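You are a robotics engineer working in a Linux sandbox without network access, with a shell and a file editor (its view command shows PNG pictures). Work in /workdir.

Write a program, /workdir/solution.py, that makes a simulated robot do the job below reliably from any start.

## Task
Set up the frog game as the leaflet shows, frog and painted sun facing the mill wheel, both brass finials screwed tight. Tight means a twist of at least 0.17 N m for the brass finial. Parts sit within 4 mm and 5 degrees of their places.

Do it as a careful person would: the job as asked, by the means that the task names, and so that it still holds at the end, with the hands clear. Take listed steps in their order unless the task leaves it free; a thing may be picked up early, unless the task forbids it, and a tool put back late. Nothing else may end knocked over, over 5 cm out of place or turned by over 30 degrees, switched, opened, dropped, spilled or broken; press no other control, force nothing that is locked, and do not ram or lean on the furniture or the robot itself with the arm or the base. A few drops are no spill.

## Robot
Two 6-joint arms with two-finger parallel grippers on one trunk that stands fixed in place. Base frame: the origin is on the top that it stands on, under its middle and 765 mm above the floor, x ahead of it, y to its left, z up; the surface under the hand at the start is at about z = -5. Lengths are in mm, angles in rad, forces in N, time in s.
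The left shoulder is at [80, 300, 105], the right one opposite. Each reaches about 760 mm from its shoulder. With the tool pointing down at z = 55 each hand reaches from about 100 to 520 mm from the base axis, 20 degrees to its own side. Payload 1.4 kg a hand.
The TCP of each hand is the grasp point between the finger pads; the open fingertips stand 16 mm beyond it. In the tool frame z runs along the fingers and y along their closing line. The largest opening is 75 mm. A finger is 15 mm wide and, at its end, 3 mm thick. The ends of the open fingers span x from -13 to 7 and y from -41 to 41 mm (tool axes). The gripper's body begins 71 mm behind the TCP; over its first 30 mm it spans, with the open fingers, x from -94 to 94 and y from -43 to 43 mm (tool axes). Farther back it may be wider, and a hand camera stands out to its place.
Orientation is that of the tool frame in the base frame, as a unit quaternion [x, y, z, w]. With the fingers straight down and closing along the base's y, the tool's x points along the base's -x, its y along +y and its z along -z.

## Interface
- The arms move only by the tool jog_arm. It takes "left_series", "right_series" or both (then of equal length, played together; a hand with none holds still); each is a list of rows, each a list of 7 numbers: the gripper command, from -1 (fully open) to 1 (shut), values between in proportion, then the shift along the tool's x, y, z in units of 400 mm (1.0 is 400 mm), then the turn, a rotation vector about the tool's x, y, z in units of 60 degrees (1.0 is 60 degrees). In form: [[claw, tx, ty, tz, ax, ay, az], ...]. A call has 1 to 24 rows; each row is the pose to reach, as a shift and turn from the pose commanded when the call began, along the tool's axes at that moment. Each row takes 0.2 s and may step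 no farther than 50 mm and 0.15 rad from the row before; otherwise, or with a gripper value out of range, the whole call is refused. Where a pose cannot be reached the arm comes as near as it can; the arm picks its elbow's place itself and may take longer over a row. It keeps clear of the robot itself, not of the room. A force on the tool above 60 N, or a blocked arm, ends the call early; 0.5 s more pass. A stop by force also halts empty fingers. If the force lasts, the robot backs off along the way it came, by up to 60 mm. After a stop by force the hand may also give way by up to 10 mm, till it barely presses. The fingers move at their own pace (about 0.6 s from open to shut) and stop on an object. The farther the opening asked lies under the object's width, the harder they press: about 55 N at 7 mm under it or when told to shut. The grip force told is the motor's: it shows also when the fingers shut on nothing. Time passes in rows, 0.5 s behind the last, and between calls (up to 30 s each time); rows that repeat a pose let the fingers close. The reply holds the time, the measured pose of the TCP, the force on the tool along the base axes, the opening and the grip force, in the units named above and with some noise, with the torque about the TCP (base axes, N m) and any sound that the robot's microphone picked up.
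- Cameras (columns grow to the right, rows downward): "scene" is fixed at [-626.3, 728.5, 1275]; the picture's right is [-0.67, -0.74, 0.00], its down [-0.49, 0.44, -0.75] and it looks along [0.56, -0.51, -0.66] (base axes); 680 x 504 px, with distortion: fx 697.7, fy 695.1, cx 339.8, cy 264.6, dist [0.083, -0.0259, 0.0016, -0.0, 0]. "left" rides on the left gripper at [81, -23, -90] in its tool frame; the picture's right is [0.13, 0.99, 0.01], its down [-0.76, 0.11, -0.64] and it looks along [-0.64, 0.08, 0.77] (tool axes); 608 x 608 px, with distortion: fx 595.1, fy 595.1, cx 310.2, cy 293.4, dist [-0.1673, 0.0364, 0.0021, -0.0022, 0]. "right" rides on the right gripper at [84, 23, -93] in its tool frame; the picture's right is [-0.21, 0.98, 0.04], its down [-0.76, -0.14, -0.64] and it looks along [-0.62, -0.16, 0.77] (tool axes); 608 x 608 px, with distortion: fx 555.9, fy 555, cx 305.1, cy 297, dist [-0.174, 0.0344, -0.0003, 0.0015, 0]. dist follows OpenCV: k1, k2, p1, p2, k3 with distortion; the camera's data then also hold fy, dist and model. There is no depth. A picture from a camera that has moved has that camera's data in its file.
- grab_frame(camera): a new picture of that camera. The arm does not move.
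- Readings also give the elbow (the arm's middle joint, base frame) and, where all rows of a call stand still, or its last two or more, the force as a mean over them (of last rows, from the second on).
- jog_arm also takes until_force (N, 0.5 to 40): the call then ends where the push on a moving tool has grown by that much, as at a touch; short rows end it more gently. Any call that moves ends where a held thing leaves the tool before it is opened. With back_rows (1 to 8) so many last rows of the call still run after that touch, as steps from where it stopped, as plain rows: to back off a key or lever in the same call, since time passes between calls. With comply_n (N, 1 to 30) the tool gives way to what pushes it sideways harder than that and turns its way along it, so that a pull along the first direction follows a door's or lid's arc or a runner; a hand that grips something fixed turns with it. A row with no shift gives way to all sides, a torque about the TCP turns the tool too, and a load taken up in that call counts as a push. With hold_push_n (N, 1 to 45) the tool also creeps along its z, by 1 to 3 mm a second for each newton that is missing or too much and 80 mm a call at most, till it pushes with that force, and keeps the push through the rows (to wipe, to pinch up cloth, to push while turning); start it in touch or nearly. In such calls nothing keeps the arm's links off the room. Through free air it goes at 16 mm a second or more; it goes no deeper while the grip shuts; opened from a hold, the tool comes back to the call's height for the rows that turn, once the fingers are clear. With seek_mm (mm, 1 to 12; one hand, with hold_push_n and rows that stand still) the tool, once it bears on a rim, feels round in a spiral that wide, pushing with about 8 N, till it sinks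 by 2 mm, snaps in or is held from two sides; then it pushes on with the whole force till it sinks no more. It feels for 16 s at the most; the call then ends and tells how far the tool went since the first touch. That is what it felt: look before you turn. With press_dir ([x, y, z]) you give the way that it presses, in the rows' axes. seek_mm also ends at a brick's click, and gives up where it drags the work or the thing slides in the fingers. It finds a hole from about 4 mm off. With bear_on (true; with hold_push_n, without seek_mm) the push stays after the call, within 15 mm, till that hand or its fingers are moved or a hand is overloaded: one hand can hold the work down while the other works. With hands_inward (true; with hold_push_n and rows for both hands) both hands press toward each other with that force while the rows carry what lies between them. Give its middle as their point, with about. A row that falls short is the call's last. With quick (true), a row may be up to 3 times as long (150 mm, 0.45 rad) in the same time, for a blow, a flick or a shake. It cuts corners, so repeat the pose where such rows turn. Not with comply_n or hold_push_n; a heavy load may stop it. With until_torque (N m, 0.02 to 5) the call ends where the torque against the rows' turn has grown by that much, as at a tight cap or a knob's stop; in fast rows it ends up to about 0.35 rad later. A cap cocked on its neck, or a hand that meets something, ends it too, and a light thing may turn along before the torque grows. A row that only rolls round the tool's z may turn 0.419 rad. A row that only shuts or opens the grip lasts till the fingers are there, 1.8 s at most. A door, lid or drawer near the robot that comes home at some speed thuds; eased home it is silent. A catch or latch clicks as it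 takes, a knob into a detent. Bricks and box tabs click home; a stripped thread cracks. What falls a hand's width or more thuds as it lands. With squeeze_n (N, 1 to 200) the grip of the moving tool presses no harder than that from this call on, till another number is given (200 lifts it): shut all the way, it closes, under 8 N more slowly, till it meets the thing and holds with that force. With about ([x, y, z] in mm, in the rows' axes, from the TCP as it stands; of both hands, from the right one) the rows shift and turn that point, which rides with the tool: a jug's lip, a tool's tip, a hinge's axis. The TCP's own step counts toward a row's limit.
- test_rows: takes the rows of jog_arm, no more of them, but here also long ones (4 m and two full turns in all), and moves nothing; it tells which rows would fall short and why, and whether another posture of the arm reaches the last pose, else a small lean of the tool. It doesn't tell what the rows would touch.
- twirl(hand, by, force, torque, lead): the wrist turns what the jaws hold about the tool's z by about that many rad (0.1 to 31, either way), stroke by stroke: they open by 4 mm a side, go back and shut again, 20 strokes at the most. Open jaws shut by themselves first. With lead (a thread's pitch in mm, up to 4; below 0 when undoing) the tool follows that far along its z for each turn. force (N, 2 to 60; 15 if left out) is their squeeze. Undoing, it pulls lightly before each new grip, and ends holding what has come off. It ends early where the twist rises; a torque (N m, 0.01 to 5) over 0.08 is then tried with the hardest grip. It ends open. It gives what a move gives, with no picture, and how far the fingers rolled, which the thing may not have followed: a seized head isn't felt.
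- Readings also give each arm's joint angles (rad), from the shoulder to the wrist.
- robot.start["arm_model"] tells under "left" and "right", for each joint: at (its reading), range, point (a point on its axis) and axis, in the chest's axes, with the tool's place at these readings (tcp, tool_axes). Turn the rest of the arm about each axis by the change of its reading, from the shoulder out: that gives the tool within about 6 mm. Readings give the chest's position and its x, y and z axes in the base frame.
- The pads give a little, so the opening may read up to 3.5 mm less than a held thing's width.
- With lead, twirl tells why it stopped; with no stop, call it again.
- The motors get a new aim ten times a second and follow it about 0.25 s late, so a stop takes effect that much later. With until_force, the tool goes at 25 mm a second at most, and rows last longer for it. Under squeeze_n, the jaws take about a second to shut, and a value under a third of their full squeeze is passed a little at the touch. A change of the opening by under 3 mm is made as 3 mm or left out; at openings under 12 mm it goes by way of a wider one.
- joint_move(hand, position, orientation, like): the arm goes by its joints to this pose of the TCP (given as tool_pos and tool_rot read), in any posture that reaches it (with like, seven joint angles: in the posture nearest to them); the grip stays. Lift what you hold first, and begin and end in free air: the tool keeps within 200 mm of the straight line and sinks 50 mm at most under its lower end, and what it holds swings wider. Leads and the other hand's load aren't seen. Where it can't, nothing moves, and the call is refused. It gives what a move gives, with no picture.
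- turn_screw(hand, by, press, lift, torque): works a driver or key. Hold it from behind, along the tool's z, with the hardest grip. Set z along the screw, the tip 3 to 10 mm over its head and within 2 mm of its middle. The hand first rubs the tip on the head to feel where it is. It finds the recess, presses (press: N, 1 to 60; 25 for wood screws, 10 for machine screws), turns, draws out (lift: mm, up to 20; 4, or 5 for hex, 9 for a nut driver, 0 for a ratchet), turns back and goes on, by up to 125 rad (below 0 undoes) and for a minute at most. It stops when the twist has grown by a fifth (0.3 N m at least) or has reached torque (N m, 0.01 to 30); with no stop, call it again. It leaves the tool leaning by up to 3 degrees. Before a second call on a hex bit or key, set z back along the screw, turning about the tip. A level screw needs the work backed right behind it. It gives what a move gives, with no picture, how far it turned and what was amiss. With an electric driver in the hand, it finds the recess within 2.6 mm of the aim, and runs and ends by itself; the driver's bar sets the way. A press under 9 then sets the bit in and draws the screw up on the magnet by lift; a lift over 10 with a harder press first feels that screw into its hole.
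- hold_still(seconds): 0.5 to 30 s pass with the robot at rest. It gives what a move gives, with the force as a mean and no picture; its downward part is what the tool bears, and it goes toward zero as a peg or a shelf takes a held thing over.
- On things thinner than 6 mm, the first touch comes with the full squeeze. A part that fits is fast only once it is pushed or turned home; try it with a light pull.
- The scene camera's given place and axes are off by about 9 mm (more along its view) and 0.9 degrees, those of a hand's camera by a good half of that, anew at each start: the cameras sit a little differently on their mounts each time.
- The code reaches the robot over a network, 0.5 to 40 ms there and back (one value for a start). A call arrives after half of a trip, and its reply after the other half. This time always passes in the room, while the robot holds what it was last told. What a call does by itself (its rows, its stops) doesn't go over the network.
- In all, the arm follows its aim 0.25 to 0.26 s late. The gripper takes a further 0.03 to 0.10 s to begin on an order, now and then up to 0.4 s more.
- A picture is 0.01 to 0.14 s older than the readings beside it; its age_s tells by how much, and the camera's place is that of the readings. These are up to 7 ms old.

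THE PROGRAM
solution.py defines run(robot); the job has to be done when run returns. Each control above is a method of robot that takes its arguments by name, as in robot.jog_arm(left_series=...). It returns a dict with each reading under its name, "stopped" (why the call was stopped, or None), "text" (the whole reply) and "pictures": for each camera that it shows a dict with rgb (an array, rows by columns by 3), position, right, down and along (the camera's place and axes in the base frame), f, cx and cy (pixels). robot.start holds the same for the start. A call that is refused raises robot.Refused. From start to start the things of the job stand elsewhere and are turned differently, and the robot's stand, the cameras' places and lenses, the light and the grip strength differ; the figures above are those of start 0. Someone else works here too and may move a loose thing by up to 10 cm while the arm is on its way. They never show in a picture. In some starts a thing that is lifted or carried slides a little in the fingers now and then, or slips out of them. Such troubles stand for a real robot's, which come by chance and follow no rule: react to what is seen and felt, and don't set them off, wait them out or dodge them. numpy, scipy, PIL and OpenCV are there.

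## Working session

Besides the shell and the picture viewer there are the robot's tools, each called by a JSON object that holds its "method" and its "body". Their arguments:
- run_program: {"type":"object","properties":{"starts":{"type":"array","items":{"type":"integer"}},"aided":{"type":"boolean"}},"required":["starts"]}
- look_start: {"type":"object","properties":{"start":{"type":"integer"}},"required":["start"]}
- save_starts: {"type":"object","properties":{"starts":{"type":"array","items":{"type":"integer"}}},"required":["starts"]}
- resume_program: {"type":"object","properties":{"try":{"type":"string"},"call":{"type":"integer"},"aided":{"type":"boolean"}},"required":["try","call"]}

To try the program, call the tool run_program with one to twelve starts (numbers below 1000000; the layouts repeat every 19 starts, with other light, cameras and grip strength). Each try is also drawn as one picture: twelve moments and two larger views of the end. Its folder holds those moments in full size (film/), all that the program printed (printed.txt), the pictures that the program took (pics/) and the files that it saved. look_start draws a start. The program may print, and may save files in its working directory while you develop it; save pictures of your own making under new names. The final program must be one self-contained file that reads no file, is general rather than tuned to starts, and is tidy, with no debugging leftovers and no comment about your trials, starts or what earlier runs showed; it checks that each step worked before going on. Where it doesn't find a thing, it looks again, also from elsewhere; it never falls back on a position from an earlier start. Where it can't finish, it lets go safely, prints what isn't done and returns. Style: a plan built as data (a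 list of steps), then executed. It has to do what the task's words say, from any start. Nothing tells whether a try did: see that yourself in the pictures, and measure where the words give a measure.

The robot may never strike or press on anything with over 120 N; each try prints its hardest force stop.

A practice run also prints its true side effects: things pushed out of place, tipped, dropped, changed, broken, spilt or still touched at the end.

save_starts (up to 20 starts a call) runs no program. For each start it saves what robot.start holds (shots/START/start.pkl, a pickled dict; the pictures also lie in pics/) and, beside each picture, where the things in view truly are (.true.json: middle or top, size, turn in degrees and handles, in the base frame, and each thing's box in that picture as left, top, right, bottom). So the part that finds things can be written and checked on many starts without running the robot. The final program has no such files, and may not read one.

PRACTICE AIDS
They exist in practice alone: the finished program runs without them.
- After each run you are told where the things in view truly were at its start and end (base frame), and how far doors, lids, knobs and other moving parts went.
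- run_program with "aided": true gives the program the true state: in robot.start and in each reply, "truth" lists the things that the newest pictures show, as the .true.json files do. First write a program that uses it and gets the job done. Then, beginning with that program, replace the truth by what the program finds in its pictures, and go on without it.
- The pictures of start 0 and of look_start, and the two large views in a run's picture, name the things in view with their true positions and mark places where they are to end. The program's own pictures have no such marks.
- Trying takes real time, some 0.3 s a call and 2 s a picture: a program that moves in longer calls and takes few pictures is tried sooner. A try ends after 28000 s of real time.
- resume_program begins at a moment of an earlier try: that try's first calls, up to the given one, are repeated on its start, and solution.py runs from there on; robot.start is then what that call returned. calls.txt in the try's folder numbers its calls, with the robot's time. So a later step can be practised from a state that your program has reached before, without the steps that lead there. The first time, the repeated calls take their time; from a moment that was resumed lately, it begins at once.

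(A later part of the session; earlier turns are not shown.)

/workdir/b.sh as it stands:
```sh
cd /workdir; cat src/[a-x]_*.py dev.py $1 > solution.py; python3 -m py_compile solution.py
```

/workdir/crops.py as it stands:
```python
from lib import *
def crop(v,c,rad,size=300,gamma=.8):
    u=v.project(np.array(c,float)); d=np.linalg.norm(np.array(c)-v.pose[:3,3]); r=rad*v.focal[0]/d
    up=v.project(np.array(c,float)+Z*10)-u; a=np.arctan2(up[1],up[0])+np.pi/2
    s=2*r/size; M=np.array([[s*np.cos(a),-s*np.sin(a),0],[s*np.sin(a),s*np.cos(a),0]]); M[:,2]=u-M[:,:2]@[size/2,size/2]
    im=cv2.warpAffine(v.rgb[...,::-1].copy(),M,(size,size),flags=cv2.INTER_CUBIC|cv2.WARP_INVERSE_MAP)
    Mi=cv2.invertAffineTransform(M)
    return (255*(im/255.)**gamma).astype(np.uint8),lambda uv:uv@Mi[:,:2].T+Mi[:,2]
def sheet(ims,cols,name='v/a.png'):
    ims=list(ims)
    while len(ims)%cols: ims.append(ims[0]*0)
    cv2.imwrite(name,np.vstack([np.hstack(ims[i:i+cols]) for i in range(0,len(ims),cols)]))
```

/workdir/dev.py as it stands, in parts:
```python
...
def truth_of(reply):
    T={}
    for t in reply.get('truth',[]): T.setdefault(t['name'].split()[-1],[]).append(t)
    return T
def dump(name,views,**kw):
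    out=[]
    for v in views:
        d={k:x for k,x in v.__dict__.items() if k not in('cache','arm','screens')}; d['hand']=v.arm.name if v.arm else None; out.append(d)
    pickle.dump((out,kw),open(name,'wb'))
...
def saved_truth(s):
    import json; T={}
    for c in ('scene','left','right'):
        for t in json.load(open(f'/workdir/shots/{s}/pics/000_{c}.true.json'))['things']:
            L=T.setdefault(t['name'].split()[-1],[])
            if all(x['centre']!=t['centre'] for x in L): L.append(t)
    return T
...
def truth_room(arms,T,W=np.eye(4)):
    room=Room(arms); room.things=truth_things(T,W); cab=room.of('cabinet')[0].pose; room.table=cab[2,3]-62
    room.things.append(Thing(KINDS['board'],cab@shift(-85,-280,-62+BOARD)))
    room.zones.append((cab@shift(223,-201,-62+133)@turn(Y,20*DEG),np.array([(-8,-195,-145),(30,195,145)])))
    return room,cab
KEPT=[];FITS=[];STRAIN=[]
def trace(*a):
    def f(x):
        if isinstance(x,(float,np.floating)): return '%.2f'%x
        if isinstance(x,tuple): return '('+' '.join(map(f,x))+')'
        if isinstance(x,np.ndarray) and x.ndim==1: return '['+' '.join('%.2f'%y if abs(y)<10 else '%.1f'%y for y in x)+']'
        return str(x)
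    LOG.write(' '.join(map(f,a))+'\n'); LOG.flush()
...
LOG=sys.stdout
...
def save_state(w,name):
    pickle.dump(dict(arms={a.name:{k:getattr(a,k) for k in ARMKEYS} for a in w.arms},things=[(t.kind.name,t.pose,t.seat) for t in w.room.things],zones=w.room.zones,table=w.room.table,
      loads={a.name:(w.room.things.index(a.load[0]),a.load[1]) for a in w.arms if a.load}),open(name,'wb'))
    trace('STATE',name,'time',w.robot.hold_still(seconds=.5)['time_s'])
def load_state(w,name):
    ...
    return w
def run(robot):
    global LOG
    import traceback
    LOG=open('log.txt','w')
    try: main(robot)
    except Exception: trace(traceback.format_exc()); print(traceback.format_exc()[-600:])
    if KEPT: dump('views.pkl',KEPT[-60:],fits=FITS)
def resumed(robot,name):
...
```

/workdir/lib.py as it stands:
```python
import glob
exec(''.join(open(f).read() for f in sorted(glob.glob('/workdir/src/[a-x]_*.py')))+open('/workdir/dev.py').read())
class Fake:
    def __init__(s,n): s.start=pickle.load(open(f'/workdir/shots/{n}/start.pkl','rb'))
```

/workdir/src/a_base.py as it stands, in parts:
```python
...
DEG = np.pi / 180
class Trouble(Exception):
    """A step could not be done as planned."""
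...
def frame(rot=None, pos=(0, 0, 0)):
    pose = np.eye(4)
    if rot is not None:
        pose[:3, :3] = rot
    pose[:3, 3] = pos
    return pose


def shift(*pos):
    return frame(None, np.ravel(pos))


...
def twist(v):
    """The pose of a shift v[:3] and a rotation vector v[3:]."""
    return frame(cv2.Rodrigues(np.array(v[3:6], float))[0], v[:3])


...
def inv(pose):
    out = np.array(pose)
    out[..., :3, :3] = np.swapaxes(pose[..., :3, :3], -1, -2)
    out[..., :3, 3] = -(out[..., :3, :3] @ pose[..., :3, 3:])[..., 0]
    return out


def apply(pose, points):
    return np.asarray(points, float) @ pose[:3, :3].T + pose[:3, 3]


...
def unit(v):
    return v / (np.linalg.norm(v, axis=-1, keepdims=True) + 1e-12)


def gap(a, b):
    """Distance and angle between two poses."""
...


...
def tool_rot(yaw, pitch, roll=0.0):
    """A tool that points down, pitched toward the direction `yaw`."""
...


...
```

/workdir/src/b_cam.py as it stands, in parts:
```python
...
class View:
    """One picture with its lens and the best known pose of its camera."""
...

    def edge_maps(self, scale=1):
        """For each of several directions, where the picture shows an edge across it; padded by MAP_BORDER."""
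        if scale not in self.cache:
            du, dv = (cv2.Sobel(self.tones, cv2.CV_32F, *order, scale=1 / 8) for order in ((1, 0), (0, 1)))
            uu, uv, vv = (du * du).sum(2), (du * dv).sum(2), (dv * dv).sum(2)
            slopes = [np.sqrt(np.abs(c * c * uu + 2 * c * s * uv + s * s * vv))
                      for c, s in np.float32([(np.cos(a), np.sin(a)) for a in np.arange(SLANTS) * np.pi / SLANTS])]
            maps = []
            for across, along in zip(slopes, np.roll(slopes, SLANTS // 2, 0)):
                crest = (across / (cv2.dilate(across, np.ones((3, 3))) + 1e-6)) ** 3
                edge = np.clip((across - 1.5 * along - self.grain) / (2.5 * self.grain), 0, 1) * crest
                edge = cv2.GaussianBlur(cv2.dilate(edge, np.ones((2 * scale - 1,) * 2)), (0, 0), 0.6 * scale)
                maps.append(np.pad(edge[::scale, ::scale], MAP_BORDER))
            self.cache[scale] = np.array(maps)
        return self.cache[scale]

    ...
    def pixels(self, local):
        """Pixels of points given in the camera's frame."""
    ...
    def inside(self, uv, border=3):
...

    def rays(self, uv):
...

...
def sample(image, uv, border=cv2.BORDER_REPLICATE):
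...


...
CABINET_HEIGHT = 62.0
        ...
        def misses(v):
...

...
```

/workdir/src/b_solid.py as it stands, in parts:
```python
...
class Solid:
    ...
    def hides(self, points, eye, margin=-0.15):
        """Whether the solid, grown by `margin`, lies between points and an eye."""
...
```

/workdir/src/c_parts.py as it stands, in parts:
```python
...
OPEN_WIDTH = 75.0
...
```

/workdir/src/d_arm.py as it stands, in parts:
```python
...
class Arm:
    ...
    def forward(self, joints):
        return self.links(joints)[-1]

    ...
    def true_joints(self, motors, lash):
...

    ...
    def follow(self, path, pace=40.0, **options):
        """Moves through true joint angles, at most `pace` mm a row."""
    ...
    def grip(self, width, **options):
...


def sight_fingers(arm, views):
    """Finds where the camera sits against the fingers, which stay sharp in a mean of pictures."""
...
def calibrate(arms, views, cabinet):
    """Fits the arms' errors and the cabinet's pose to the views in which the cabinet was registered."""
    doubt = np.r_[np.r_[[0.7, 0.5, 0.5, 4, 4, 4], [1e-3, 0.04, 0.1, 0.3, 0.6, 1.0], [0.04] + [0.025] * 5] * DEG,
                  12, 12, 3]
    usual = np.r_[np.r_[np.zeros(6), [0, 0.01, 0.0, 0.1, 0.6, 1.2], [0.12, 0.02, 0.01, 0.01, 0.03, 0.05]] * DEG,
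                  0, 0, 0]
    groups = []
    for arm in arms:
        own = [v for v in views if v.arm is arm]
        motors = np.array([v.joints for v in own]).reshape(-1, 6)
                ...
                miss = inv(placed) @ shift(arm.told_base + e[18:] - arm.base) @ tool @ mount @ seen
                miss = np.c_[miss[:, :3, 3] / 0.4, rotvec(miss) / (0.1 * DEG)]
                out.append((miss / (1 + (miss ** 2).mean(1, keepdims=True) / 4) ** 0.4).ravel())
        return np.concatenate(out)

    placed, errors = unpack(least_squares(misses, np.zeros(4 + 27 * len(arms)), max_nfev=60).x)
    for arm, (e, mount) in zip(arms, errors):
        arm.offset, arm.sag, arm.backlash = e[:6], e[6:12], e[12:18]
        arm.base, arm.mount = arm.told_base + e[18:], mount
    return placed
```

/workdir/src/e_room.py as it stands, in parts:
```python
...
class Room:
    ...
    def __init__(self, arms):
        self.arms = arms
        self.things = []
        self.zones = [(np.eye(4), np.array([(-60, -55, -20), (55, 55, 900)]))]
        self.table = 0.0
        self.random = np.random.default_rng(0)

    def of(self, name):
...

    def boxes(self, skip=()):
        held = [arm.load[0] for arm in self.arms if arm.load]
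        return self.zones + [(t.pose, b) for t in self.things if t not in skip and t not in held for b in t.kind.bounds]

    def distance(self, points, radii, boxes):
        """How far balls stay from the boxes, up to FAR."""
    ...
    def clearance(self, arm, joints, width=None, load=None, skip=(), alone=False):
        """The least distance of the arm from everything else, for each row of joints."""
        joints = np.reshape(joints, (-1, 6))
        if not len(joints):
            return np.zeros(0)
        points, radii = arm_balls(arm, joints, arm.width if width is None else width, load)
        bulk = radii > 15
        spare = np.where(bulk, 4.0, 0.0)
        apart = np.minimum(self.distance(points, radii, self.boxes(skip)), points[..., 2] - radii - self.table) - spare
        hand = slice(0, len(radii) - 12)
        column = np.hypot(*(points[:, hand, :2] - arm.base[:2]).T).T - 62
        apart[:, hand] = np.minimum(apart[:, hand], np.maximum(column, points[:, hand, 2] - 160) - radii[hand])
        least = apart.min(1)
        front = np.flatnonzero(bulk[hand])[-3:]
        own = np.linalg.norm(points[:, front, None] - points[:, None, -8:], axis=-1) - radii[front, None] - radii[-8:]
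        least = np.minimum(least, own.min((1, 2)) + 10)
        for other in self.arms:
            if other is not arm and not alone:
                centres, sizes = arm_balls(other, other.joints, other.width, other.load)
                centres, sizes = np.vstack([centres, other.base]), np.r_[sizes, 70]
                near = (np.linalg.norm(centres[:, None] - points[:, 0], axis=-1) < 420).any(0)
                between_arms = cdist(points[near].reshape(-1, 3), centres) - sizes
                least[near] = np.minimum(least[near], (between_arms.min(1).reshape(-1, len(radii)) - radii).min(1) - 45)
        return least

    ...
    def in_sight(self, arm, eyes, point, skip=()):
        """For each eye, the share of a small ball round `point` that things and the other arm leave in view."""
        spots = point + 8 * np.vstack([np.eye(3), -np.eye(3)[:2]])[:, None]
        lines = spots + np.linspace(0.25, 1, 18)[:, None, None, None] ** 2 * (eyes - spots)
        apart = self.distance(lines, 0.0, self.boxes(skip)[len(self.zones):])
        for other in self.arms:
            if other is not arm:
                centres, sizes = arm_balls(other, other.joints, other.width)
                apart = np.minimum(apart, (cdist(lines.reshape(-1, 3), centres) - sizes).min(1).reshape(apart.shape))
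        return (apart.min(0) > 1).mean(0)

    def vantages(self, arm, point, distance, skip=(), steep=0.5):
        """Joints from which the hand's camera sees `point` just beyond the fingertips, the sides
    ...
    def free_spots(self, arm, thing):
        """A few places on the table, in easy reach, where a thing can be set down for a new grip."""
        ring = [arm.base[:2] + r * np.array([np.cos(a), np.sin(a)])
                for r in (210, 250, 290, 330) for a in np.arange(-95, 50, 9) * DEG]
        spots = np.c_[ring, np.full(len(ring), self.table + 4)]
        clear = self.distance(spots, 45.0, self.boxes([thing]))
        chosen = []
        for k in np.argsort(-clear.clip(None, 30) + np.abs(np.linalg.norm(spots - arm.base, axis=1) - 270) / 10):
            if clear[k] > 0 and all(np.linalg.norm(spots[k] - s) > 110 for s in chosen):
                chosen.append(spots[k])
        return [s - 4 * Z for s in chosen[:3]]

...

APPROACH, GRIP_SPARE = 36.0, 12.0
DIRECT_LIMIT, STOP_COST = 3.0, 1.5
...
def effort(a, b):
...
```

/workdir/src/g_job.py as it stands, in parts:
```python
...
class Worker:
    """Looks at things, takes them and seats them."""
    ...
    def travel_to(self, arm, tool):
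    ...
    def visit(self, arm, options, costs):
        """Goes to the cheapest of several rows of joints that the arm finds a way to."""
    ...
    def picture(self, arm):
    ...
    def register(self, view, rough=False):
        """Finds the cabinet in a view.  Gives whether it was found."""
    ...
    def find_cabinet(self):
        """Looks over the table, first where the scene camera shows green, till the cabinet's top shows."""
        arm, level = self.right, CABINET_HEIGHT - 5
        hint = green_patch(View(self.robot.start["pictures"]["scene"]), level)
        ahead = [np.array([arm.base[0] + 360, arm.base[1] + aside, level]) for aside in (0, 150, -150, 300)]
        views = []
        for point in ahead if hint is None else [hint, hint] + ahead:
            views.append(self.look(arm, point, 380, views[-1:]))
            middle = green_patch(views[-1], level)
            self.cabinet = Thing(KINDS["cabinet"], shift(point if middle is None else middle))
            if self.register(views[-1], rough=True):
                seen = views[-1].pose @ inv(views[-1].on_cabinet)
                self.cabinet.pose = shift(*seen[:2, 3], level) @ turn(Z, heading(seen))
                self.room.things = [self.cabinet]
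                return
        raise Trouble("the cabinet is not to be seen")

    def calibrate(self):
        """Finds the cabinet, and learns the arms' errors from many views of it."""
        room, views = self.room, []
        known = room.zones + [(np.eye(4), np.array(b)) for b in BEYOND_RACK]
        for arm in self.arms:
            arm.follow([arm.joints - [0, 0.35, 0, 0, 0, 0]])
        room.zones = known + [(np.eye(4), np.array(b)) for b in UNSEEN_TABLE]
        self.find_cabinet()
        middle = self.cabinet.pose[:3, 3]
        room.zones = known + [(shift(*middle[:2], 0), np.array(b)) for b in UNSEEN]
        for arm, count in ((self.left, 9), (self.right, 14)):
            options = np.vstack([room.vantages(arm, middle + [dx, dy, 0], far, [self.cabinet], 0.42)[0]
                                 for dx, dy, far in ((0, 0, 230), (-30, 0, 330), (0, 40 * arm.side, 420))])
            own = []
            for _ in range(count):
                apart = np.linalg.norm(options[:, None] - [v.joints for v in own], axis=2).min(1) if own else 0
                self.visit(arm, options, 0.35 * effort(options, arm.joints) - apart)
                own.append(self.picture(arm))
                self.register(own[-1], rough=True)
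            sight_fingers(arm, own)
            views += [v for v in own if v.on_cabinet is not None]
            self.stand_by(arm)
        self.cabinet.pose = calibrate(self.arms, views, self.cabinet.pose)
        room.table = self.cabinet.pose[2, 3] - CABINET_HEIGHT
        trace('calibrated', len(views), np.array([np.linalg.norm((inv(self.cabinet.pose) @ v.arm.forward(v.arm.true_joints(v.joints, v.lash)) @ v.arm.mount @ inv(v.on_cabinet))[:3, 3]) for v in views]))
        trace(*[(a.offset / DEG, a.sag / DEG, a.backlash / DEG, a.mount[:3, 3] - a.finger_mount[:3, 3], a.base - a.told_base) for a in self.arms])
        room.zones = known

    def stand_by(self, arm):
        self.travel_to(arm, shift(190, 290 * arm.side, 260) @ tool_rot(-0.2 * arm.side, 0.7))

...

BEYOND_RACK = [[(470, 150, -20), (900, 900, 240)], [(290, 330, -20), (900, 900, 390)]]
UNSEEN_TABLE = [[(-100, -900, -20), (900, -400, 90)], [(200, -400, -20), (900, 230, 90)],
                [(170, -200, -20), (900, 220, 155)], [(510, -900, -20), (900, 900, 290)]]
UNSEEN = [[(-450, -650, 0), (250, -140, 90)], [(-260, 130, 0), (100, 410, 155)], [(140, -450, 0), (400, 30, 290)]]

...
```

```bash
cd /workdir; python3 - <<'E'
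s=open('src/g_job.py').read()
a=s.index('    def calibrate(self):'); b=s.index('    def stand_by(')
s=s[:a]+'''    def views_of_cabinet(self, arm, count):
        """Pictures of the cabinet from postures as unlike each other as can be."""
        middle, views = self.cabinet.pose[:3, 3], []
        options = np.vstack([self.room.vantages(arm, middle + [dx, dy, 0], far, [self.cabinet], 0.42)[0]
                             for dx, dy, far in ((0, 0, 230), (-30, 0, 330), (0, 40 * arm.side, 420))])
        for _ in range(count):
            apart = cdist(options, [v.joints for v in views]).min(1) if views else 0
            self.visit(arm, options, 0.35 * effort(options, arm.joints) - apart)
            views.append(self.picture(arm))
            self.register(views[-1], rough=True)
        sight_fingers(arm, views)
        self.stand_by(arm)
        return [v for v in views if v.on_cabinet is not None]

    def calibrate(self):
        """Finds the cabinet, and learns the arms' errors from many views of it."""
        room = self.room
        for arm in self.arms:
            arm.follow([arm.joints - [0, 0.35, 0, 0, 0, 0]])
        for _ in range(3):
            room.unseen = [(np.eye(4), np.array(b)) for b in UNSEEN_TABLE]
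            views = [self.find_cabinet()]
            room.unseen = [(shift(*self.cabinet.pose[:2, 3], 0), np.array(b)) for b in UNSEEN]
            views += self.views_of_cabinet(self.left, 9) + self.views_of_cabinet(self.right, 14)
            self.cabinet.pose, misses = calibrate(self.arms, views, self.cabinet.pose)
            room.table = self.cabinet.pose[2, 3] - CABINET_HEIGHT
            trace('calibrated', len(views), misses)
            trace(*[(a.offset / DEG, a.sag / DEG, a.backlash / DEG, a.mount[:3, 3] - a.finger_mount[:3, 3], a.base - a.told_base) for a in self.arms])
            if max(misses[0], misses[-1], 2 * np.median(misses)) < 3 and len(views) > 14:
                return
        raise Trouble("the views of the cabinet don't agree")

    def survey(self, centre, radius):
        """Takes pictures till each spot in reach round a centre has shown from three sides."""
        arm, room = self.right, self.room
        spots = room.spots(arm, 40.0)
        spots = spots[np.linalg.norm(spots[:, :2] - centre[:2], axis=1) < radius] + 15 * Z
        arm.grip(OPEN_WIDTH)
        options = np.vstack([room.vantages(arm, spot, 340, steep=0.6)[0][::3] for spot in spots[::len(spots) // 40 + 1]])
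        eyes, lens = arm.forward(options) @ arm.mount, self.picture(arm)
        sides = eyes[:, None, :3, 3] - spots
        uv = lens.pixels(-sides @ eyes[:, :3, :3])
        shown = lens.inside(uv, 40) & (sample(lens.open_map(), uv) > 0.95)
        shown &= (np.linalg.norm(sides, axis=2) < 480) & (unit(sides)[..., 2] > 0.5)
        sides, fresh, wanted, views = unit(sides), np.ones(shown.shape), np.full(len(spots), 3.0), []
        while len(views) < 30:
            gains = (shown * fresh) @ wanted.clip(0) ** 1.5
            if gains.max() < 6:
                break
            k = self.visit(arm, options, 0.12 * effort(options, arm.joints) - np.log(gains + 1e-3))
            views.append(self.picture(arm))
            wanted -= shown[k] * fresh[k]
            fresh = np.where(shown[k], np.minimum(fresh, np.linalg.norm(sides - sides[k], axis=2) / 0.5), fresh)
        trace('survey', len(views), len(options), np.histogram(wanted, [-99, 0.5, 1.5, 2.5, 4])[0])
        return views

'''+s[b:]
s=s.replace('''                self.room.things = [self.cabinet]
                return
''','''                self.room.things = [self.cabinet]
                return views[-1]
''')
s=s.replace('''BEYOND_RACK = [[(470, 150, -20), (900, 900, 240)], [(290, 330, -20), (900, 900, 390)]]
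''','')
s=s.replace("UNSEEN = [[(-450, -650, 0), (250, -140, 90)], [(-260, 130, 0), (100, 410, 155)], [(140, -450, 0), (400, 30, 290)]]","UNSEEN = [[(-600, -650, 0), (400, 650, 80)], [(-280, 110, 0), (120, 430, 155)], [(130, -480, 0), (400, 60, 290)]]")
open('src/g_job.py','w').write(s)

s=open('src/e_room.py').read()
s=s.replace('''        self.zones = [(np.eye(4), np.array([(-60, -55, -20), (55, 55, 900)]))]
''','''        self.zones = [(np.eye(4), np.array(bounds)) for bounds in OFF_LIMITS]
        self.unseen = []
''')
s=s.replace('''        return self.zones + [(t.pose, b)''','''        return [(t.pose, b)''')
s=s.replace("self.distance(points, radii, self.boxes(skip)), points","self.distance(points, radii, self.zones + self.unseen + self.boxes(skip)), points")
s=s.replace("self.boxes(skip)[len(self.zones):]","self.boxes(skip)")
s=s.replace("self.distance(spots, 45.0, self.boxes([thing]))","self.distance(spots, 45.0, self.zones + self.boxes([thing]))")
s=s.replace('''    def boxes(self''','''    def level(self, points):
        """The height of whatever bears a thing that lies at each of the points."""
        points = np.asarray(points)
        height = np.full(points.shape[:-1], self.table)
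        for thing in self.things:
            if thing.kind.name in ("cabinet", "board", "rack"):
                over = (np.abs(apply(inv(thing.pose), points)[..., :2]) < thing.kind.bounds[0, 1, :2]).all(-1)
                height = np.where(over, np.maximum(height, thing.pose[2, 3]), height)
        return height

    def spots(self, arm, step):
        """A grid of places within the arm's reach where a part could lie."""
        ticks = np.arange(-700, 700, step)
        spots = np.stack(np.meshgrid(ticks, ticks, [0]), -1).reshape(-1, 3)
        far, bearing = np.hypot(*spots.T[:2]), np.arctan2(spots[:, 1], spots[:, 0])
        spots = spots[(far > 130) & (far < 640) & (bearing > -112 * DEG) & (bearing < 75 * DEG)] + arm.base
        return np.c_[spots[:, :2], self.level(spots)]

    def boxes(self''')
s=s.replace('''APPROACH, GRIP_SPARE =''','''OFF_LIMITS = [[(-60, -55, -20), (55, 55, 900)], [(470, 150, -20), (900, 900, 240)], [(290, 330, -20), (900, 900, 390)]]
APPROACH, GRIP_SPARE =''')
open('src/e_room.py','w').write(s)

s=open('src/d_arm.py').read()
s=s.replace('''        arm.base, arm.mount = arm.told_base + e[18:], mount
    return placed
''','''        arm.base, arm.mount = arm.told_base + e[18:], mount
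    for view in views:
        view.pose = view.arm.forward(view.arm.true_joints(view.joints, view.lash)) @ view.arm.mount
    return placed, np.array([gap(view.pose @ inv(view.on_cabinet), placed)[0] for view in views])
''').replace('''    """Fits the arms' errors and the cabinet's pose to the views in which the cabinet was registered."""''','''    """Fits the arms' errors to views of the cabinet.  Gives its pose, and how far each view misses it."""''')
open('src/d_arm.py','w').write(s)

s=open('src/b_cam.py').read()
s=s.replace('''    def edge_maps(self''','''    def open_map(self):
        """1 where the picture shows the room, 0 where a gripper is in the way."""
        if "open" not in self.cache:
            uv = np.stack(np.meshgrid(*[np.arange(4, n, 8) for n in self.size]), -1)
            points, hidden = self.pose[:3, 3] + 600 * self.rays(uv), False
            for solid, pose, margin in self.screens:
                hidden |= solid.hides(apply(inv(pose), points), apply(inv(pose), self.pose[:3, 3]), margin)
            clear = np.broadcast_to(1 - np.float32(hidden), len(points)).reshape(uv.shape[:2])
            self.cache["open"] = cv2.resize(cv2.erode(clear, np.ones((3, 3))), self.size)
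        return self.cache["open"]

    def edge_maps(self''')
open('src/b_cam.py','w').write(s)
E
cat > sim.py <<'E'
"kinematic stand-in for the robot: no physics, pictures are blank"
from lib import *
class Kin(Fake):
    def __init__(s,n):
        super().__init__(n); s.state=dict(s.start); s.calls=0; s.rows=0
        s.pose={a:frame(Rotation.from_quat(s.start[a+'_tool_rot']).as_matrix(),s.start[a+'_tool_pos']) for a in('left','right')}
        s.mount={a:inv(s.pose[a])@View(s.start['pictures'][a]).told for a in s.pose}
    def jog_arm(s,**k):
        for a in s.pose:
            if a+'_series' in k:
                r=np.array(k[a+'_series'][-1]); s.rows+=len(k[a+'_series']); s.pose[a]=s.pose[a]@twist(np.r_[r[1:4]*400,r[4:]*60*DEG])
                s.state.update({a+'_tool_pos':s.pose[a][:3,3],a+'_tool_rot':Rotation.from_matrix(s.pose[a][:3,:3]).as_quat(),a+'_width':37.5*(1-r[0])})
        s.calls+=1; return dict(s.state,stopped=None,text='')
    def grab_frame(s,camera):
        P=s.pose[camera]@s.mount[camera]; s.calls+=1
        return dict(pictures={camera:dict(s.start['pictures'][camera],position=P[:3,3],right=P[:3,0],down=P[:3,1],along=P[:3,2])})
E
cat > t13.py <<'E'
from sim import *
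K=Kin(0); w=Worker(K); R,L=w.arms; room,cab=truth_room(w.arms,saved_truth(0)); w.cabinet=room.of('cabinet')[0]; w.room.things=[w.cabinet]; w.room.table=room.table
for arm in w.arms: arm.follow([arm.joints - [0, 0.35, 0, 0, 0, 0]])
w.room.unseen=[(shift(*cab[:2, 3], 0), np.array(b)) for b in UNSEEN]
w.stand_by(R); w.travel_to(L,shift(150,470,260)@tool_rot(1.1,.7)); t=time.time(); K.calls=K.rows=0
V=w.survey(R.base,999); print(time.time()-t,K.calls,K.rows)
for v in V: print(v.pose[:3,3],v.pose[:3,2])
E
python3 t13.py
```

```text
survey 30 517 [290.0 96.0 15.0 3.00]
0.8822448253631592 69 424
[ 395.85 -257.34  313.89] [ 0.04 -0.53 -0.85]
[ 189.22 -116.7   294.6 ] [ 0.57  0.1  -0.81]
[ 122.86 -468.28  273.2 ] [ 0.23 -0.67 -0.71]
[ 225.02 -516.19  272.32] [ 0.64 -0.3  -0.71]
[ 394.44 -377.55  272.86] [ 0.46  0.54 -0.71]
[ 306.91 -223.94  264.11] [-0.15  0.75 -0.65]
[ 180.65 -148.72  285.31] [ 0.23 -0.63 -0.74]
[ 289.67 -652.73  253.68] [-0.73 -0.28 -0.63]
[ 304.1  -460.74  285.64] [-0.53 -0.44 -0.72]
[152.47  39.37 314.51] [ 0.5   0.18 -0.85]
[ 361.5  -112.74  254.15] [ 0.6  -0.5  -0.63]
[  49.06 -576.67  294.54] [-0.05 -0.58 -0.81]
[ 355.54 -496.25  314.82] [ 0.04 -0.53 -0.85]
[ 328.81 -405.93  257.86] [ 0.64 -0.24 -0.73]
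[ 247.38 -320.76  253.59] [-0.49 -0.6  -0.63]
[142.32 -14.82 285.74] [ 0.44 -0.53 -0.72]
[364.46 -43.26 294.38] [-0.37  0.54 -0.76]
[ 364.57 -210.33  271.92] [ 0.58  0.4  -0.71]
[ 143.95 -340.89  272.73] [ 0.71  0.05 -0.71]
[  37.25 -726.9   272.49] [ 0.7  -0.13 -0.71]
[-171.37 -643.65  272.42] [ 0.39 -0.59 -0.71]
[-124.52 -448.47  278.38] [ 0.35 -0.62 -0.7 ]
[ 114.46 -512.54  278.63] [ 0.69  0.18 -0.7 ]
[306.57  -9.33 377.07] [ 0.4  -0.34 -0.85]
[  66.69 -107.63  269.48] [ 0.72 -0.22 -0.66]
[ 447.43 -232.53  252.11] [ 0.23 -0.71 -0.67]
[ 115.54 -162.72  253.32] [ 0.49  0.56 -0.67]
[212.77 193.86 314.3 ] [ 0.48 -0.23 -0.85]
[ 426.77 -612.91  251.51] [-0.34 -0.67 -0.67]
[ 441.22 -374.53  294.85] [ 0.25 -0.53 -0.81]
```

```bash
cd /workdir; python3 - <<'E'
s=open('src/g_job.py').read()
s=s.replace("self.travel_to(arm, shift(190, 290 * arm.side, 260) @ tool_rot(-0.2 * arm.side, 0.7))","self.travel_to(arm, STAND_BY[arm.name])")
s=s.replace("UNSEEN_TABLE =",'STAND_BY = {"left": shift(150, 470, 260) @ tool_rot(1.1, 0.7), "right": shift(200, -290, 260) @ tool_rot(0.1, 0.7)}\nUNSEEN_TABLE =')
open('src/g_job.py','w').write(s)
s=open('dev.py').read()
s=s.replace('''def run(robot):
    global LOG''','''class Spy:
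    "logs odd reply lines and true moves of things"
    def __init__(s,robot): s.robot=robot; s.start=robot.start; s.Refused=robot.Refused; s.n=0; s.truths=[]; s.known=None
    def __getattr__(s,name):
        def call(**k):
            r=getattr(s.robot,name)(**k); s.n+=1
            odd=[l[:160] for l in r['text'].split('\\n') if l.strip() and not l.startswith(('left_','right_','time_s','chest','truth','picture','Picture'))] if name!='grab_frame' else []
            if odd or r['stopped']: trace('   !',s.n,r['stopped'],odd)
            if name=='grab_frame' and 'truth' in r: s.truths.append((s.n,r['time_s'],[{k:t.get(k) for k in('name','centre','yaw','tilt','foot_top_z')} for t in r['truth']])); s.last=truth_of(r)
            return r
        return call
def run(robot):
    global LOG,SPY
    robot=SPY=Spy(robot)''')
s=s.replace("    if KEPT: dump('views.pkl',KEPT[-60:],fits=FITS)","    if KEPT: dump('views.pkl',KEPT[-30:],fits=FITS)\n    pickle.dump(robot.truths,open('truths.pkl','wb'))")
s=s.replace("trace('STATE',name,'time',w.robot.hold_still(seconds=.5)['time_s'])","trace('STATE',name,'call',w.robot.n)")
open('dev.py','w').write(s)
E
cat > ex12.py <<'E'
def main(robot):
    t=time.time(); w=Worker(robot); w.calibrate(); KEPT.clear(); trace('t',time.time()-t,robot.n)
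    V=w.survey(w.right.base,999); KEPT.clear(); trace('t',time.time()-t,robot.n); dump('survey.pkl',V); w.stand_by(w.right); save_state(w,'s0.pkl')
E
sh b.sh ex12.py
```

```text
(no output)
```

{"method": "run_program", "body": {"starts": [1,2,3,4], "aided": true}}

```text
start 1: the program ran to its end; ended at 5 s after 4 calls; force stops 0; side effects: none; picture: runs/028_start1/film.png
truly, at the start (base frame, mm): frog game cabinet middle [439.0, -249.0, 31.0], turned -98.0 degrees; grooved post middle [267.0, -34.0, 78.0], turned 88.0 degrees; side fence middle [340.0, 84.0, 64.0], turned -92.0 degrees; mill fork middle [380.0, -435.0, 34.0], turned 88.0 degrees; arched bridge middle [214.0, -658.0, 17.0], turned 60.0 degrees; grooved post middle [407.0, -38.0, 78.0], turned 88.0 degrees; side fence middle [338.0, 24.0, 64.0], turned -92.0 degrees; mill fork middle [367.0, -517.0, 35.0], turned 180.0 degrees; arched bridge middle [476.0, -636.0, 17.0], turned -3.0 degrees; sun panel middle [342.0, 144.0, 77.0], turned 178.0 degrees; mill wheel middle [345.0, -660.0, 25.0], turned 146.0 degrees; brass frog middle [513.0, -569.0, 42.0], turned -38.0 degrees; brass finial middle [358.0, -570.0, 25.0], turned -170.0 degrees; brass finial middle [407.0, -501.0, 25.0], turned 26.0 degrees; crown capper middle [387.0, 438.0, 185.0], turned 0.0 degrees; unsealed sauce bottle middle [567.0, 286.0, 107.0], turned -26.0 degrees
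truly, at the end (base frame, mm): frog game cabinet middle [439.0, -249.0, 31.0], turned -98.0 degrees; grooved post middle [267.0, -34.0, 78.0], turned 88.0 degrees; side fence middle [340.0, 84.0, 64.0], turned -92.0 degrees; mill fork middle [380.0, -435.0, 34.0], turned 88.0 degrees; arched bridge middle [214.0, -658.0, 17.0], turned 60.0 degrees; grooved post middle [407.0, -38.0, 78.0], turned 88.0 degrees; side fence middle [338.0, 24.0, 64.0], turned -92.0 degrees; sun panel middle [342.0, 144.0, 77.0], turned 178.0 degrees; mill wheel middle [345.0, -660.0, 25.0], turned 146.0 degrees; brass frog middle [513.0, -569.0, 42.0], turned -38.0 degrees; brass finial middle [407.0, -501.0, 25.0], turned 26.0 degrees; capper bell middle [387.0, 423.0, 265.0], slid to -0.0 (shut 0.0, open 20.0); crown capper middle [387.0, 438.0, 185.0], turned 0.0 degrees; unsealed sauce bottle middle [567.0, 286.0, 107.0], turned -26.0 degrees; frog board middle [357.0, -547.0, 16.0], turned -90.0 degrees; fence board middle [340.0, 54.0, 19.0], turned -92.0 degrees
truly, parts that move: capper bell slides from 0 (shut) to 20 (open) mm: -0 at the start, -0 to -0 on the way, -0 at the end
     ~~~~~~~~~~~~^^^^^
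  File "solution.py", line 1306, in picture
    view = arm.picture()
  File "solution.py", line 830, in picture
    view = View(self.robot.grab_frame(camera=self.name)["pictures"][self.name], self)
                ~~~~~~~~~~~~~~~~~~~~~^^^^^^^^^^^^^^^^^^
  File "solution.py", line 1646, in call
    if name=='grab_frame' and 'truth' in r: s.truths.append((s.n,r['time_s'],[{k:t.get(k) for k in('name','centre','yaw','tilt','foot_top_z')} for t in r['truth']])); s.last=truth_of(r)
                                                                 ~^^^^^^^^^^
KeyError: 'time_s'

start 2: the program ran to its end; ended at 6 s after 4 calls; force stops 0; side effects: none; picture: runs/028_start2/film.png
truly, at the start (base frame, mm): frog game cabinet middle [472.0, -211.0, 27.0], turned -85.0 degrees; grooved post middle [302.0, -34.0, 74.0], turned 95.0 degrees; side fence middle [362.0, 91.0, 60.0], turned -85.0 degrees; mill fork middle [412.0, -407.0, 31.0], turned -85.0 degrees; arched bridge middle [224.0, -601.0, 20.0], turned -71.0 degrees; grooved post middle [442.0, -23.0, 74.0], turned 9.0 degrees; side fence middle [367.0, 31.0, 60.0], turned -85.0 degrees; mill fork middle [395.0, -474.0, 30.0], turned -166.0 degrees; arched bridge middle [350.0, -611.0, 13.0], turned -15.0 degrees; sun panel middle [358.0, 151.0, 73.0], turned 5.0 degrees; mill wheel middle [470.0, -469.0, 21.0], turned 95.0 degrees; brass frog middle [364.0, -430.0, 38.0], turned 103.0 degrees; brass finial middle [514.0, -530.0, 21.0], turned 124.0 degrees; brass finial middle [538.0, -433.0, 21.0], turned -150.0 degrees; unsealed sauce bottle middle [593.0, 288.0, 103.0], turned 53.0 degrees; crown capper middle [361.0, 487.0, 181.0], turned 5.0 degrees
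truly, at the end (base frame, mm): frog game cabinet middle [472.0, -211.0, 27.0], turned -85.0 degrees; grooved post middle [302.0, -34.0, 74.0], turned 95.0 degrees; side fence middle [362.0, 91.0, 60.0], turned -85.0 degrees; mill fork middle [412.0, -407.0, 31.0], turned -85.0 degrees; arched bridge middle [224.0, -601.0, 20.0], turned -71.0 degrees; grooved post middle [442.0, -23.0, 74.0], turned 9.0 degrees; side fence middle [367.0, 31.0, 60.0], turned -85.0 degrees; mill fork middle [395.0, -474.0, 30.0], turned -166.0 degrees; arched bridge middle [350.0, -611.0, 13.0], turned -15.0 degrees; sun panel middle [358.0, 151.0, 73.0], turned 5.0 degrees; mill wheel middle [470.0, -469.0, 21.0], turned 95.0 degrees; brass frog middle [364.0, -430.0, 38.0], turned 103.0 degrees; brass finial middle [514.0, -530.0, 21.0], turned 124.0 degrees; brass finial middle [538.0, -433.0, 21.0], turned -150.0 degrees; capper bell middle [363.0, 472.0, 261.0], slid to -0.0 (shut 0.0, open 20.0); crown capper middle [361.0, 487.0, 181.0], turned 5.0 degrees
truly, parts that move: capper bell slides from 0 (shut) to 20 (open) mm: -0 at the start, -0 to -0 on the way, -0 at the end
     ~~~~~~~~~~~~^^^^^
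  File "solution.py", line 1306, in picture
    view = arm.picture()
  File "solution.py", line 830, in picture
    view = View(self.robot.grab_frame(camera=self.name)["pictures"][self.name], self)
                ~~~~~~~~~~~~~~~~~~~~~^^^^^^^^^^^^^^^^^^
  File "solution.py", line 1646, in call
    if name=='grab_frame' and 'truth' in r: s.truths.append((s.n,r['time_s'],[{k:t.get(k) for k in('name','centre','yaw','tilt','foot_top_z')} for t in r['truth']])); s.last=truth_of(r)
                                                                 ~^^^^^^^^^^
KeyError: 'time_s'

start 3: the program ran to its end; ended at 5 s after 4 calls; force stops 0; side effects: capper bell is still touched; picture: runs/028_start3/film.png
truly, at the start (base frame, mm): frog game cabinet middle [400.0, -336.0, 27.0], turned -96.0 degrees; grooved post middle [272.0, -115.0, 75.0], turned -171.0 degrees; side fence middle [334.0, 9.0, 61.0], turned -86.0 degrees; mill fork middle [306.0, -518.0, 31.0], turned -96.0 degrees; arched bridge middle [123.0, -645.0, 13.0], turned 53.0 degrees; grooved post middle [412.0, -106.0, 75.0], turned 94.0 degrees; side fence middle [338.0, -50.0, 61.0], turned -86.0 degrees; mill fork middle [275.0, -563.0, 30.0], turned -74.0 degrees; arched bridge middle [223.0, -541.0, 31.0], turned 68.0 degrees; sun panel middle [330.0, 69.0, 74.0], turned 4.0 degrees; mill wheel middle [419.0, -655.0, 21.0], turned 159.0 degrees; brass frog middle [206.0, -457.0, 30.0], turned 46.0 degrees; brass finial middle [490.0, -569.0, 10.0], turned 83.0 degrees; brass finial middle [284.0, -691.0, 21.0], turned -104.0 degrees; crown capper middle [414.0, 371.0, 181.0], turned -6.0 degrees; frog board middle [287.0, -606.0, 13.0], turned -96.0 degrees
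truly, at the end (base frame, mm): frog game cabinet middle [400.0, -336.0, 27.0], turned -96.0 degrees; grooved post middle [272.0, -115.0, 75.0], turned -171.0 degrees; side fence middle [334.0, 9.0, 61.0], turned -86.0 degrees; mill fork middle [306.0, -518.0, 31.0], turned -96.0 degrees; grooved post middle [412.0, -106.0, 75.0], turned 94.0 degrees; side fence middle [338.0, -50.0, 61.0], turned -86.0 degrees; mill fork middle [275.0, -563.0, 30.0], turned -74.0 degrees; arched bridge middle [223.0, -541.0, 31.0], turned 68.0 degrees; sun panel middle [330.0, 69.0, 74.0], turned 4.0 degrees; mill wheel middle [419.0, -655.0, 21.0], turned 159.0 degrees; brass frog middle [206.0, -457.0, 30.0], turned 46.0 degrees; brass finial middle [490.0, -569.0, 10.0], turned 83.0 degrees; brass finial middle [284.0, -691.0, 21.0], turned -104.0 degrees; crown capper middle [396.0, 363.0, 183.0], turned -16.0 degrees; unsealed sauce bottle middle [614.0, 162.0, 103.0], turned 45.0 degrees; frog board middle [287.0, -606.0, 13.0], turned -96.0 degrees
     ~~~~~~~~~~~~^^^^^
  File "solution.py", line 1306, in picture
    view = arm.picture()
  File "solution.py", line 830, in picture
    view = View(self.robot.grab_frame(camera=self.name)["pictures"][self.name], self)
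                ~~~~~~~~~~~~~~~~~~~~~^^^^^^^^^^^^^^^^^^
  File "solution.py", line 1646, in call
    if name=='grab_frame' and 'truth' in r: s.truths.append((s.n,r['time_s'],[{k:t.get(k) for k in('name','centre','yaw','tilt','foot_top_z')} for t in r['truth']])); s.last=truth_of(r)
                                                                 ~^^^^^^^^^^
KeyError: 'time_s'

start 4: the program ran to its end; ended at 6 s after 4 calls; force stops 0; side effects: capper bell is still touched; picture: runs/028_start4/film.png
truly, at the start (base frame, mm): frog game cabinet middle [377.0, -324.0, 31.0], turned -98.0 degrees; grooved post middle [222.0, -103.0, 79.0], turned -90.0 degrees; side fence middle [290.0, 18.0, 65.0], turned -90.0 degrees; mill fork middle [257.0, -498.0, 34.0], turned 171.0 degrees; arched bridge middle [52.0, -636.0, 25.0], turned -123.0 degrees; grooved post middle [362.0, -102.0, 79.0], turned 90.0 degrees; side fence middle [291.0, -42.0, 65.0], turned -90.0 degrees; mill fork middle [267.0, -561.0, 35.0], turned -107.0 degrees; arched bridge middle [272.0, -598.0, 17.0], turned 21.0 degrees; sun panel middle [290.0, 78.0, 78.0], turned -180.0 degrees; mill wheel middle [392.0, -625.0, 25.0], turned -133.0 degrees; brass frog middle [175.0, -441.0, 34.0], turned 10.0 degrees; brass finial middle [461.0, -548.0, 13.0], turned 82.0 degrees; brass finial middle [374.0, -709.0, 25.0], turned 55.0 degrees; crown capper middle [422.0, 381.0, 185.0], turned -8.0 degrees; frog board middle [253.0, -589.0, 17.0], turned -98.0 degrees
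truly, at the end (base frame, mm): frog game cabinet middle [377.0, -324.0, 31.0], turned -98.0 degrees; grooved post middle [222.0, -103.0, 79.0], turned -90.0 degrees; side fence middle [290.0, 18.0, 65.0], turned -90.0 degrees; mill fork middle [257.0, -498.0, 34.0], turned 171.0 degrees; grooved post middle [362.0, -102.0, 79.0], turned 90.0 degrees; side fence middle [291.0, -42.0, 65.0], turned -90.0 degrees; mill fork middle [267.0, -561.0, 35.0], turned -107.0 degrees; arched bridge middle [272.0, -598.0, 17.0], turned 21.0 degrees; sun panel middle [290.0, 78.0, 78.0], turned -180.0 degrees; mill wheel middle [392.0, -625.0, 25.0], turned -133.0 degrees; brass frog middle [175.0, -441.0, 34.0], turned 10.0 degrees; brass finial middle [461.0, -548.0, 13.0], turned 82.0 degrees; capper bell middle [408.0, 359.0, 265.0], slid to -0.0 (shut 0.0, open 20.0); crown capper middle [411.0, 374.0, 185.0], turned -14.0 degrees; unsealed sauce bottle middle [642.0, 230.0, 107.0], turned -21.0 degrees; frog board middle [253.0, -589.0, 17.0], turned -98.0 degrees
truly, parts that move: capper bell slides from 0 (shut) to 20 (open) mm: -0 at the start, -0 to -0 on the way, -0 at the end
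     ~~~~~~~~~~~~^^^^^
  File "solution.py", line 1306, in picture
    view = arm.picture()
  File "solution.py", line 830, in picture
    view = View(self.robot.grab_frame(camera=self.name)["pictures"][self.name], self)
                ~~~~~~~~~~~~~~~~~~~~~^^^^^^^^^^^^^^^^^^
  File "solution.py", line 1646, in call
    if name=='grab_frame' and 'truth' in r: s.truths.append((s.n,r['time_s'],[{k:t.get(k) for k in('name','centre','yaw','tilt','foot_top_z')} for t in r['truth']])); s.last=truth_of(r)
                                                                 ~^^^^^^^^^^
KeyError: 'time_s'
```

```bash
cd /workdir; for s in 1 2 3 4; do grep -v 'register\|^(' runs/028_start$s/log.txt | cut -c1-200 | awk '/^   !/{n++; if(n>3) next} {print}'; done
```

```text
   ! 1 None ["right joints allow a turn about the tool's z of: [3.316, -0.873]"]
   ! 2 None ["left joints allow a turn about the tool's z of: [2.094, -2.094]"]
   ! 3 None ["right joints allow a turn about the tool's z of: [4.014, -0.349]"]
Traceback (most recent call last):
  File "solution.py", line 1654, in run
    try: main(robot)
         ~~~~^^^^^^^
  File "solution.py", line 1662, in main
    t=time.time(); w=Worker(robot); w.calibrate(); KEPT.clear(); trace('t',time.time()-t,robot.n)
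                                    ~~~~~~~~~~~^^
  File "solution.py", line 1383, in calibrate
    views = [self.find_cabinet()]
             ~~~~~~~~~~~~~~~~~^^
  File "solution.py", line 1352, in find_cabinet
    views.append(self.look(arm, point, 380, views[-1:]))
                 ~~~~~~~~~^^^^^^^^^^^^^^^^^^^^^^^^^^^^^
  File "solution.py", line 1343, in look
    return self.picture(arm)
           ~~~~~~~~~~~~^^^^^
  File "solution.py", line 1306, in picture
    view = arm.picture()
  File "solution.py", line 830, in picture
    view = View(self.robot.grab_frame(camera=self.name)["pictures"][self.name], self)
                ~~~~~~~~~~~~~~~~~~~~~^^^^^^^^^^^^^^^^^^
  File "solution.py", line 1646, in call
    if name=='grab_frame' and 'truth' in r: s.truths.append((s.n,r['time_s'],[{k:t.get(k) for k in('name','centre','yaw','tilt','foot_top_z')} for t in r['truth']])); s.last=truth_of(r)
                                                                 ~^^^^^^^^^^
KeyError: 'time_s'

   ! 1 None ["right joints allow a turn about the tool's z of: [3.316, -1.047]"]
   ! 2 None ["left joints allow a turn about the tool's z of: [2.094, -2.094]"]
   ! 3 None ["right joints allow a turn about the tool's z of: [2.269, -1.92]"]
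Traceback (most recent call last):
  File "solution.py", line 1654, in run
    try: main(robot)
         ~~~~^^^^^^^
  File "solution.py", line 1662, in main
    t=time.time(); w=Worker(robot); w.calibrate(); KEPT.clear(); trace('t',time.time()-t,robot.n)
                                    ~~~~~~~~~~~^^
  File "solution.py", line 1383, in calibrate
    views = [self.find_cabinet()]
             ~~~~~~~~~~~~~~~~~^^
  File "solution.py", line 1352, in find_cabinet
    views.append(self.look(arm, point, 380, views[-1:]))
                 ~~~~~~~~~^^^^^^^^^^^^^^^^^^^^^^^^^^^^^
  File "solution.py", line 1343, in look
    return self.picture(arm)
           ~~~~~~~~~~~~^^^^^
  File "solution.py", line 1306, in picture
    view = arm.picture()
  File "solution.py", line 830, in picture
    view = View(self.robot.grab_frame(camera=self.name)["pictures"][self.name], self)
                ~~~~~~~~~~~~~~~~~~~~~^^^^^^^^^^^^^^^^^^
  File "solution.py", line 1646, in call
    if name=='grab_frame' and 'truth' in r: s.truths.append((s.n,r['time_s'],[{k:t.get(k) for k in('name','centre','yaw','tilt','foot_top_z')} for t in r['truth']])); s.last=truth_of(r)
                                                                 ~^^^^^^^^^^
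KeyError: 'time_s'

   ! 1 None ["right joints allow a turn about the tool's z of: [3.316, -0.873]"]
   ! 2 None ["left joints allow a turn about the tool's z of: [2.094, -2.094]"]
   ! 3 None ["right joints allow a turn about the tool's z of: [4.189, -0.349]"]
Traceback (most recent call last):
  File "solution.py", line 1654, in run
    try: main(robot)
         ~~~~^^^^^^^
  File "solution.py", line 1662, in main
    t=time.time(); w=Worker(robot); w.calibrate(); KEPT.clear(); trace('t',time.time()-t,robot.n)
                                    ~~~~~~~~~~~^^
  File "solution.py", line 1383, in calibrate
    views = [self.find_cabinet()]
             ~~~~~~~~~~~~~~~~~^^
  File "solution.py", line 1352, in find_cabinet
    views.append(self.look(arm, point, 380, views[-1:]))
                 ~~~~~~~~~^^^^^^^^^^^^^^^^^^^^^^^^^^^^^
  File "solution.py", line 1343, in look
    return self.picture(arm)
           ~~~~~~~~~~~~^^^^^
  File "solution.py", line 1306, in picture
    view = arm.picture()
  File "solution.py", line 830, in picture
    view = View(self.robot.grab_frame(camera=self.name)["pictures"][self.name], self)
                ~~~~~~~~~~~~~~~~~~~~~^^^^^^^^^^^^^^^^^^
  File "solution.py", line 1646, in call
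    if name=='grab_frame' and 'truth' in r: s.truths.append((s.n,r['time_s'],[{k:t.get(k) for k in('name','centre','yaw','tilt','foot_top_z')} for t in r['truth']])); s.last=truth_of(r)
                                                                 ~^^^^^^^^^^
KeyError: 'time_s'

   ! 1 None ["right joints allow a turn about the tool's z of: [3.491, -1.047]"]
   ! 2 None ["left joints allow a turn about the tool's z of: [2.094, -2.094]"]
   ! 3 None ["right joints allow a turn about the tool's z of: [4.189, -0.175]"]
Traceback (most recent call last):
  File "solution.py", line 1654, in run
    try: main(robot)
         ~~~~^^^^^^^
  File "solution.py", line 1662, in main
    t=time.time(); w=Worker(robot); w.calibrate(); KEPT.clear(); trace('t',time.time()-t,robot.n)
                                    ~~~~~~~~~~~^^
  File "solution.py", line 1383, in calibrate
    views = [self.find_cabinet()]
             ~~~~~~~~~~~~~~~~~^^
  File "solution.py", line 1352, in find_cabinet
    views.append(self.look(arm, point, 380, views[-1:]))
                 ~~~~~~~~~^^^^^^^^^^^^^^^^^^^^^^^^^^^^^
  File "solution.py", line 1343, in look
    return self.picture(arm)
           ~~~~~~~~~~~~^^^^^
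  File "solution.py", line 1306, in picture
    view = arm.picture()
  File "solution.py", line 830, in picture
    view = View(self.robot.grab_frame(camera=self.name)["pictures"][self.name], self)
                ~~~~~~~~~~~~~~~~~~~~~^^^^^^^^^^^^^^^^^^
  File "solution.py", line 1646, in call
    if name=='grab_frame' and 'truth' in r: s.truths.append((s.n,r['time_s'],[{k:t.get(k) for k in('name','centre','yaw','tilt','foot_top_z')} for t in r['truth']])); s.last=truth_of(r)
                                                                 ~^^^^^^^^^^
KeyError: 'time_s'
```

```bash
cd /workdir; python3 - <<'E'
from crops import *
ims=[]
for s in (3,4,14):
    im=cv2.imread(f'shots/{s}/pics/000_scene.png')[170:504,0:334]; ims.append(cv2.resize(im,(500,500),interpolation=cv2.INTER_CUBIC))
for s in (3,4,14):
    im=cv2.imread(f'shots/{s}/pics/000_left.png')[::-1,::-1]; ims.append(cv2.resize(im,(500,500),interpolation=cv2.INTER_CUBIC))
sheet(ims,3)
for s in range(19):
    T=saved_truth(s); st=Fake(s).start
    print(s,st['left_tool_pos'],st['right_tool_pos'],[(k,t['centre'],t.get('yaw'),t.get('size')) for k in('capper','bottle') for t in T.get(k,[])])
E
```

```text
0 [397.3, 296.9, 103.1] [184.1, -531.1, 120.6] [('bottle', [527.0, 358.0, 102.0], 55.0, [60.0, 60.0, 214.0])]
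1 [398.1, 296.7, 114.4] [187.7, -627.5, 120.0] [('capper', [387.0, 438.0, 185.0], 0.0, [160.0, 190.0, 370.0]), ('bottle', [567.0, 286.0, 107.0], -26.0, [60.0, 60.0, 214.0])]
2 [394.8, 297.3, 118.9] [177.1, -534.5, 124.1] [('capper', [361.0, 487.0, 181.0], 5.0, [160.0, 190.0, 370.0]), ('bottle', [593.0, 288.0, 103.0], 53.0, [60.0, 60.0, 214.0])]
3 [396.0, 298.1, 118.2] [186.6, -628.3, 119.9] [('capper', [414.0, 371.0, 181.0], -6.0, [160.0, 190.0, 370.0])]
4 [397.9, 298.3, 119.3] [159.0, -541.0, 125.1] [('capper', [422.0, 381.0, 185.0], -8.0, [160.0, 190.0, 370.0])]
5 [398.7, 297.0, 117.2] [178.6, -533.7, 120.2] [('bottle', [589.0, 276.0, 105.0], 25.0, [60.0, 60.0, 214.0])]
6 [395.1, 296.9, 114.2] [186.6, -627.8, 120.5] [('capper', [362.0, 426.0, 182.0], 1.0, [160.0, 190.0, 370.0]), ('bottle', [511.0, 216.0, 104.0], 42.0, [60.0, 60.0, 214.0])]
7 [397.9, 296.7, 117.6] [191.1, -528.5, 124.4] [('bottle', [581.0, 368.0, 104.0], -12.0, [60.0, 60.0, 214.0])]
8 [395.7, 297.0, 127.2] [164.5, -534.1, 124.5] [('capper', [384.0, 463.0, 181.0], 1.0, [160.0, 190.0, 370.0]), ('bottle', [532.0, 306.0, 103.0], 54.0, [60.0, 60.0, 214.0])]
9 [396.9, 297.5, 127.6] [159.7, -540.8, 126.4] [('capper', [416.0, 391.0, 176.0], -3.0, [160.0, 190.0, 370.0])]
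10 [396.2, 297.2, 113.7] [187.3, -628.0, 120.4] [('capper', [402.0, 456.0, 184.0], -4.0, [160.0, 190.0, 370.0]), ('bottle', [552.0, 213.0, 106.0], -37.0, [60.0, 60.0, 214.0])]
11 [397.3, 296.8, 101.9] [174.0, -536.0, 120.7] [('capper', [378.0, 482.0, 175.0], 0.0, [160.0, 190.0, 370.0]), ('bottle', [554.0, 317.0, 97.0], -55.0, [60.0, 60.0, 214.0])]
12 [387.8, 220.5, 123.8] [187.5, -627.7, 119.2] [('bottle', [504.0, 283.0, 103.0], 15.0, [60.0, 60.0, 214.0])]
13 [396.8, 297.1, 114.2] [187.2, -628.0, 120.5] [('capper', [351.0, 432.0, 177.0], 2.0, [160.0, 190.0, 370.0])]
14 [388.7, 220.5, 113.4] [397.2, -296.9, 120.8] [('capper', [456.0, 348.0, 184.0], -12.0, [160.0, 190.0, 370.0])]
15 [399.2, 297.2, 114.4] [187.1, -628.5, 119.1] [('capper', [351.0, 407.0, 177.0], 4.0, [160.0, 190.0, 370.0]), ('bottle', [522.0, 270.0, 99.0], -40.0, [60.0, 60.0, 214.0])]
16 [396.5, 296.5, 116.9] [197.3, -524.6, 123.6] [('bottle', [514.0, 344.0, 97.0], 21.0, [60.0, 60.0, 214.0])]
17 [396.6, 297.3, 113.9] [187.7, -627.7, 120.2] [('capper', [426.0, 425.0, 180.0], -4.0, [160.0, 190.0, 370.0])]
18 [397.6, 296.9, 114.9] [188.7, -627.1, 121.1] [('capper', [342.0, 447.0, 184.0], 5.0, [160.0, 190.0, 370.0]), ('bottle', [533.0, 349.0, 106.0], 20.0, [60.0, 60.0, 214.0])]
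```

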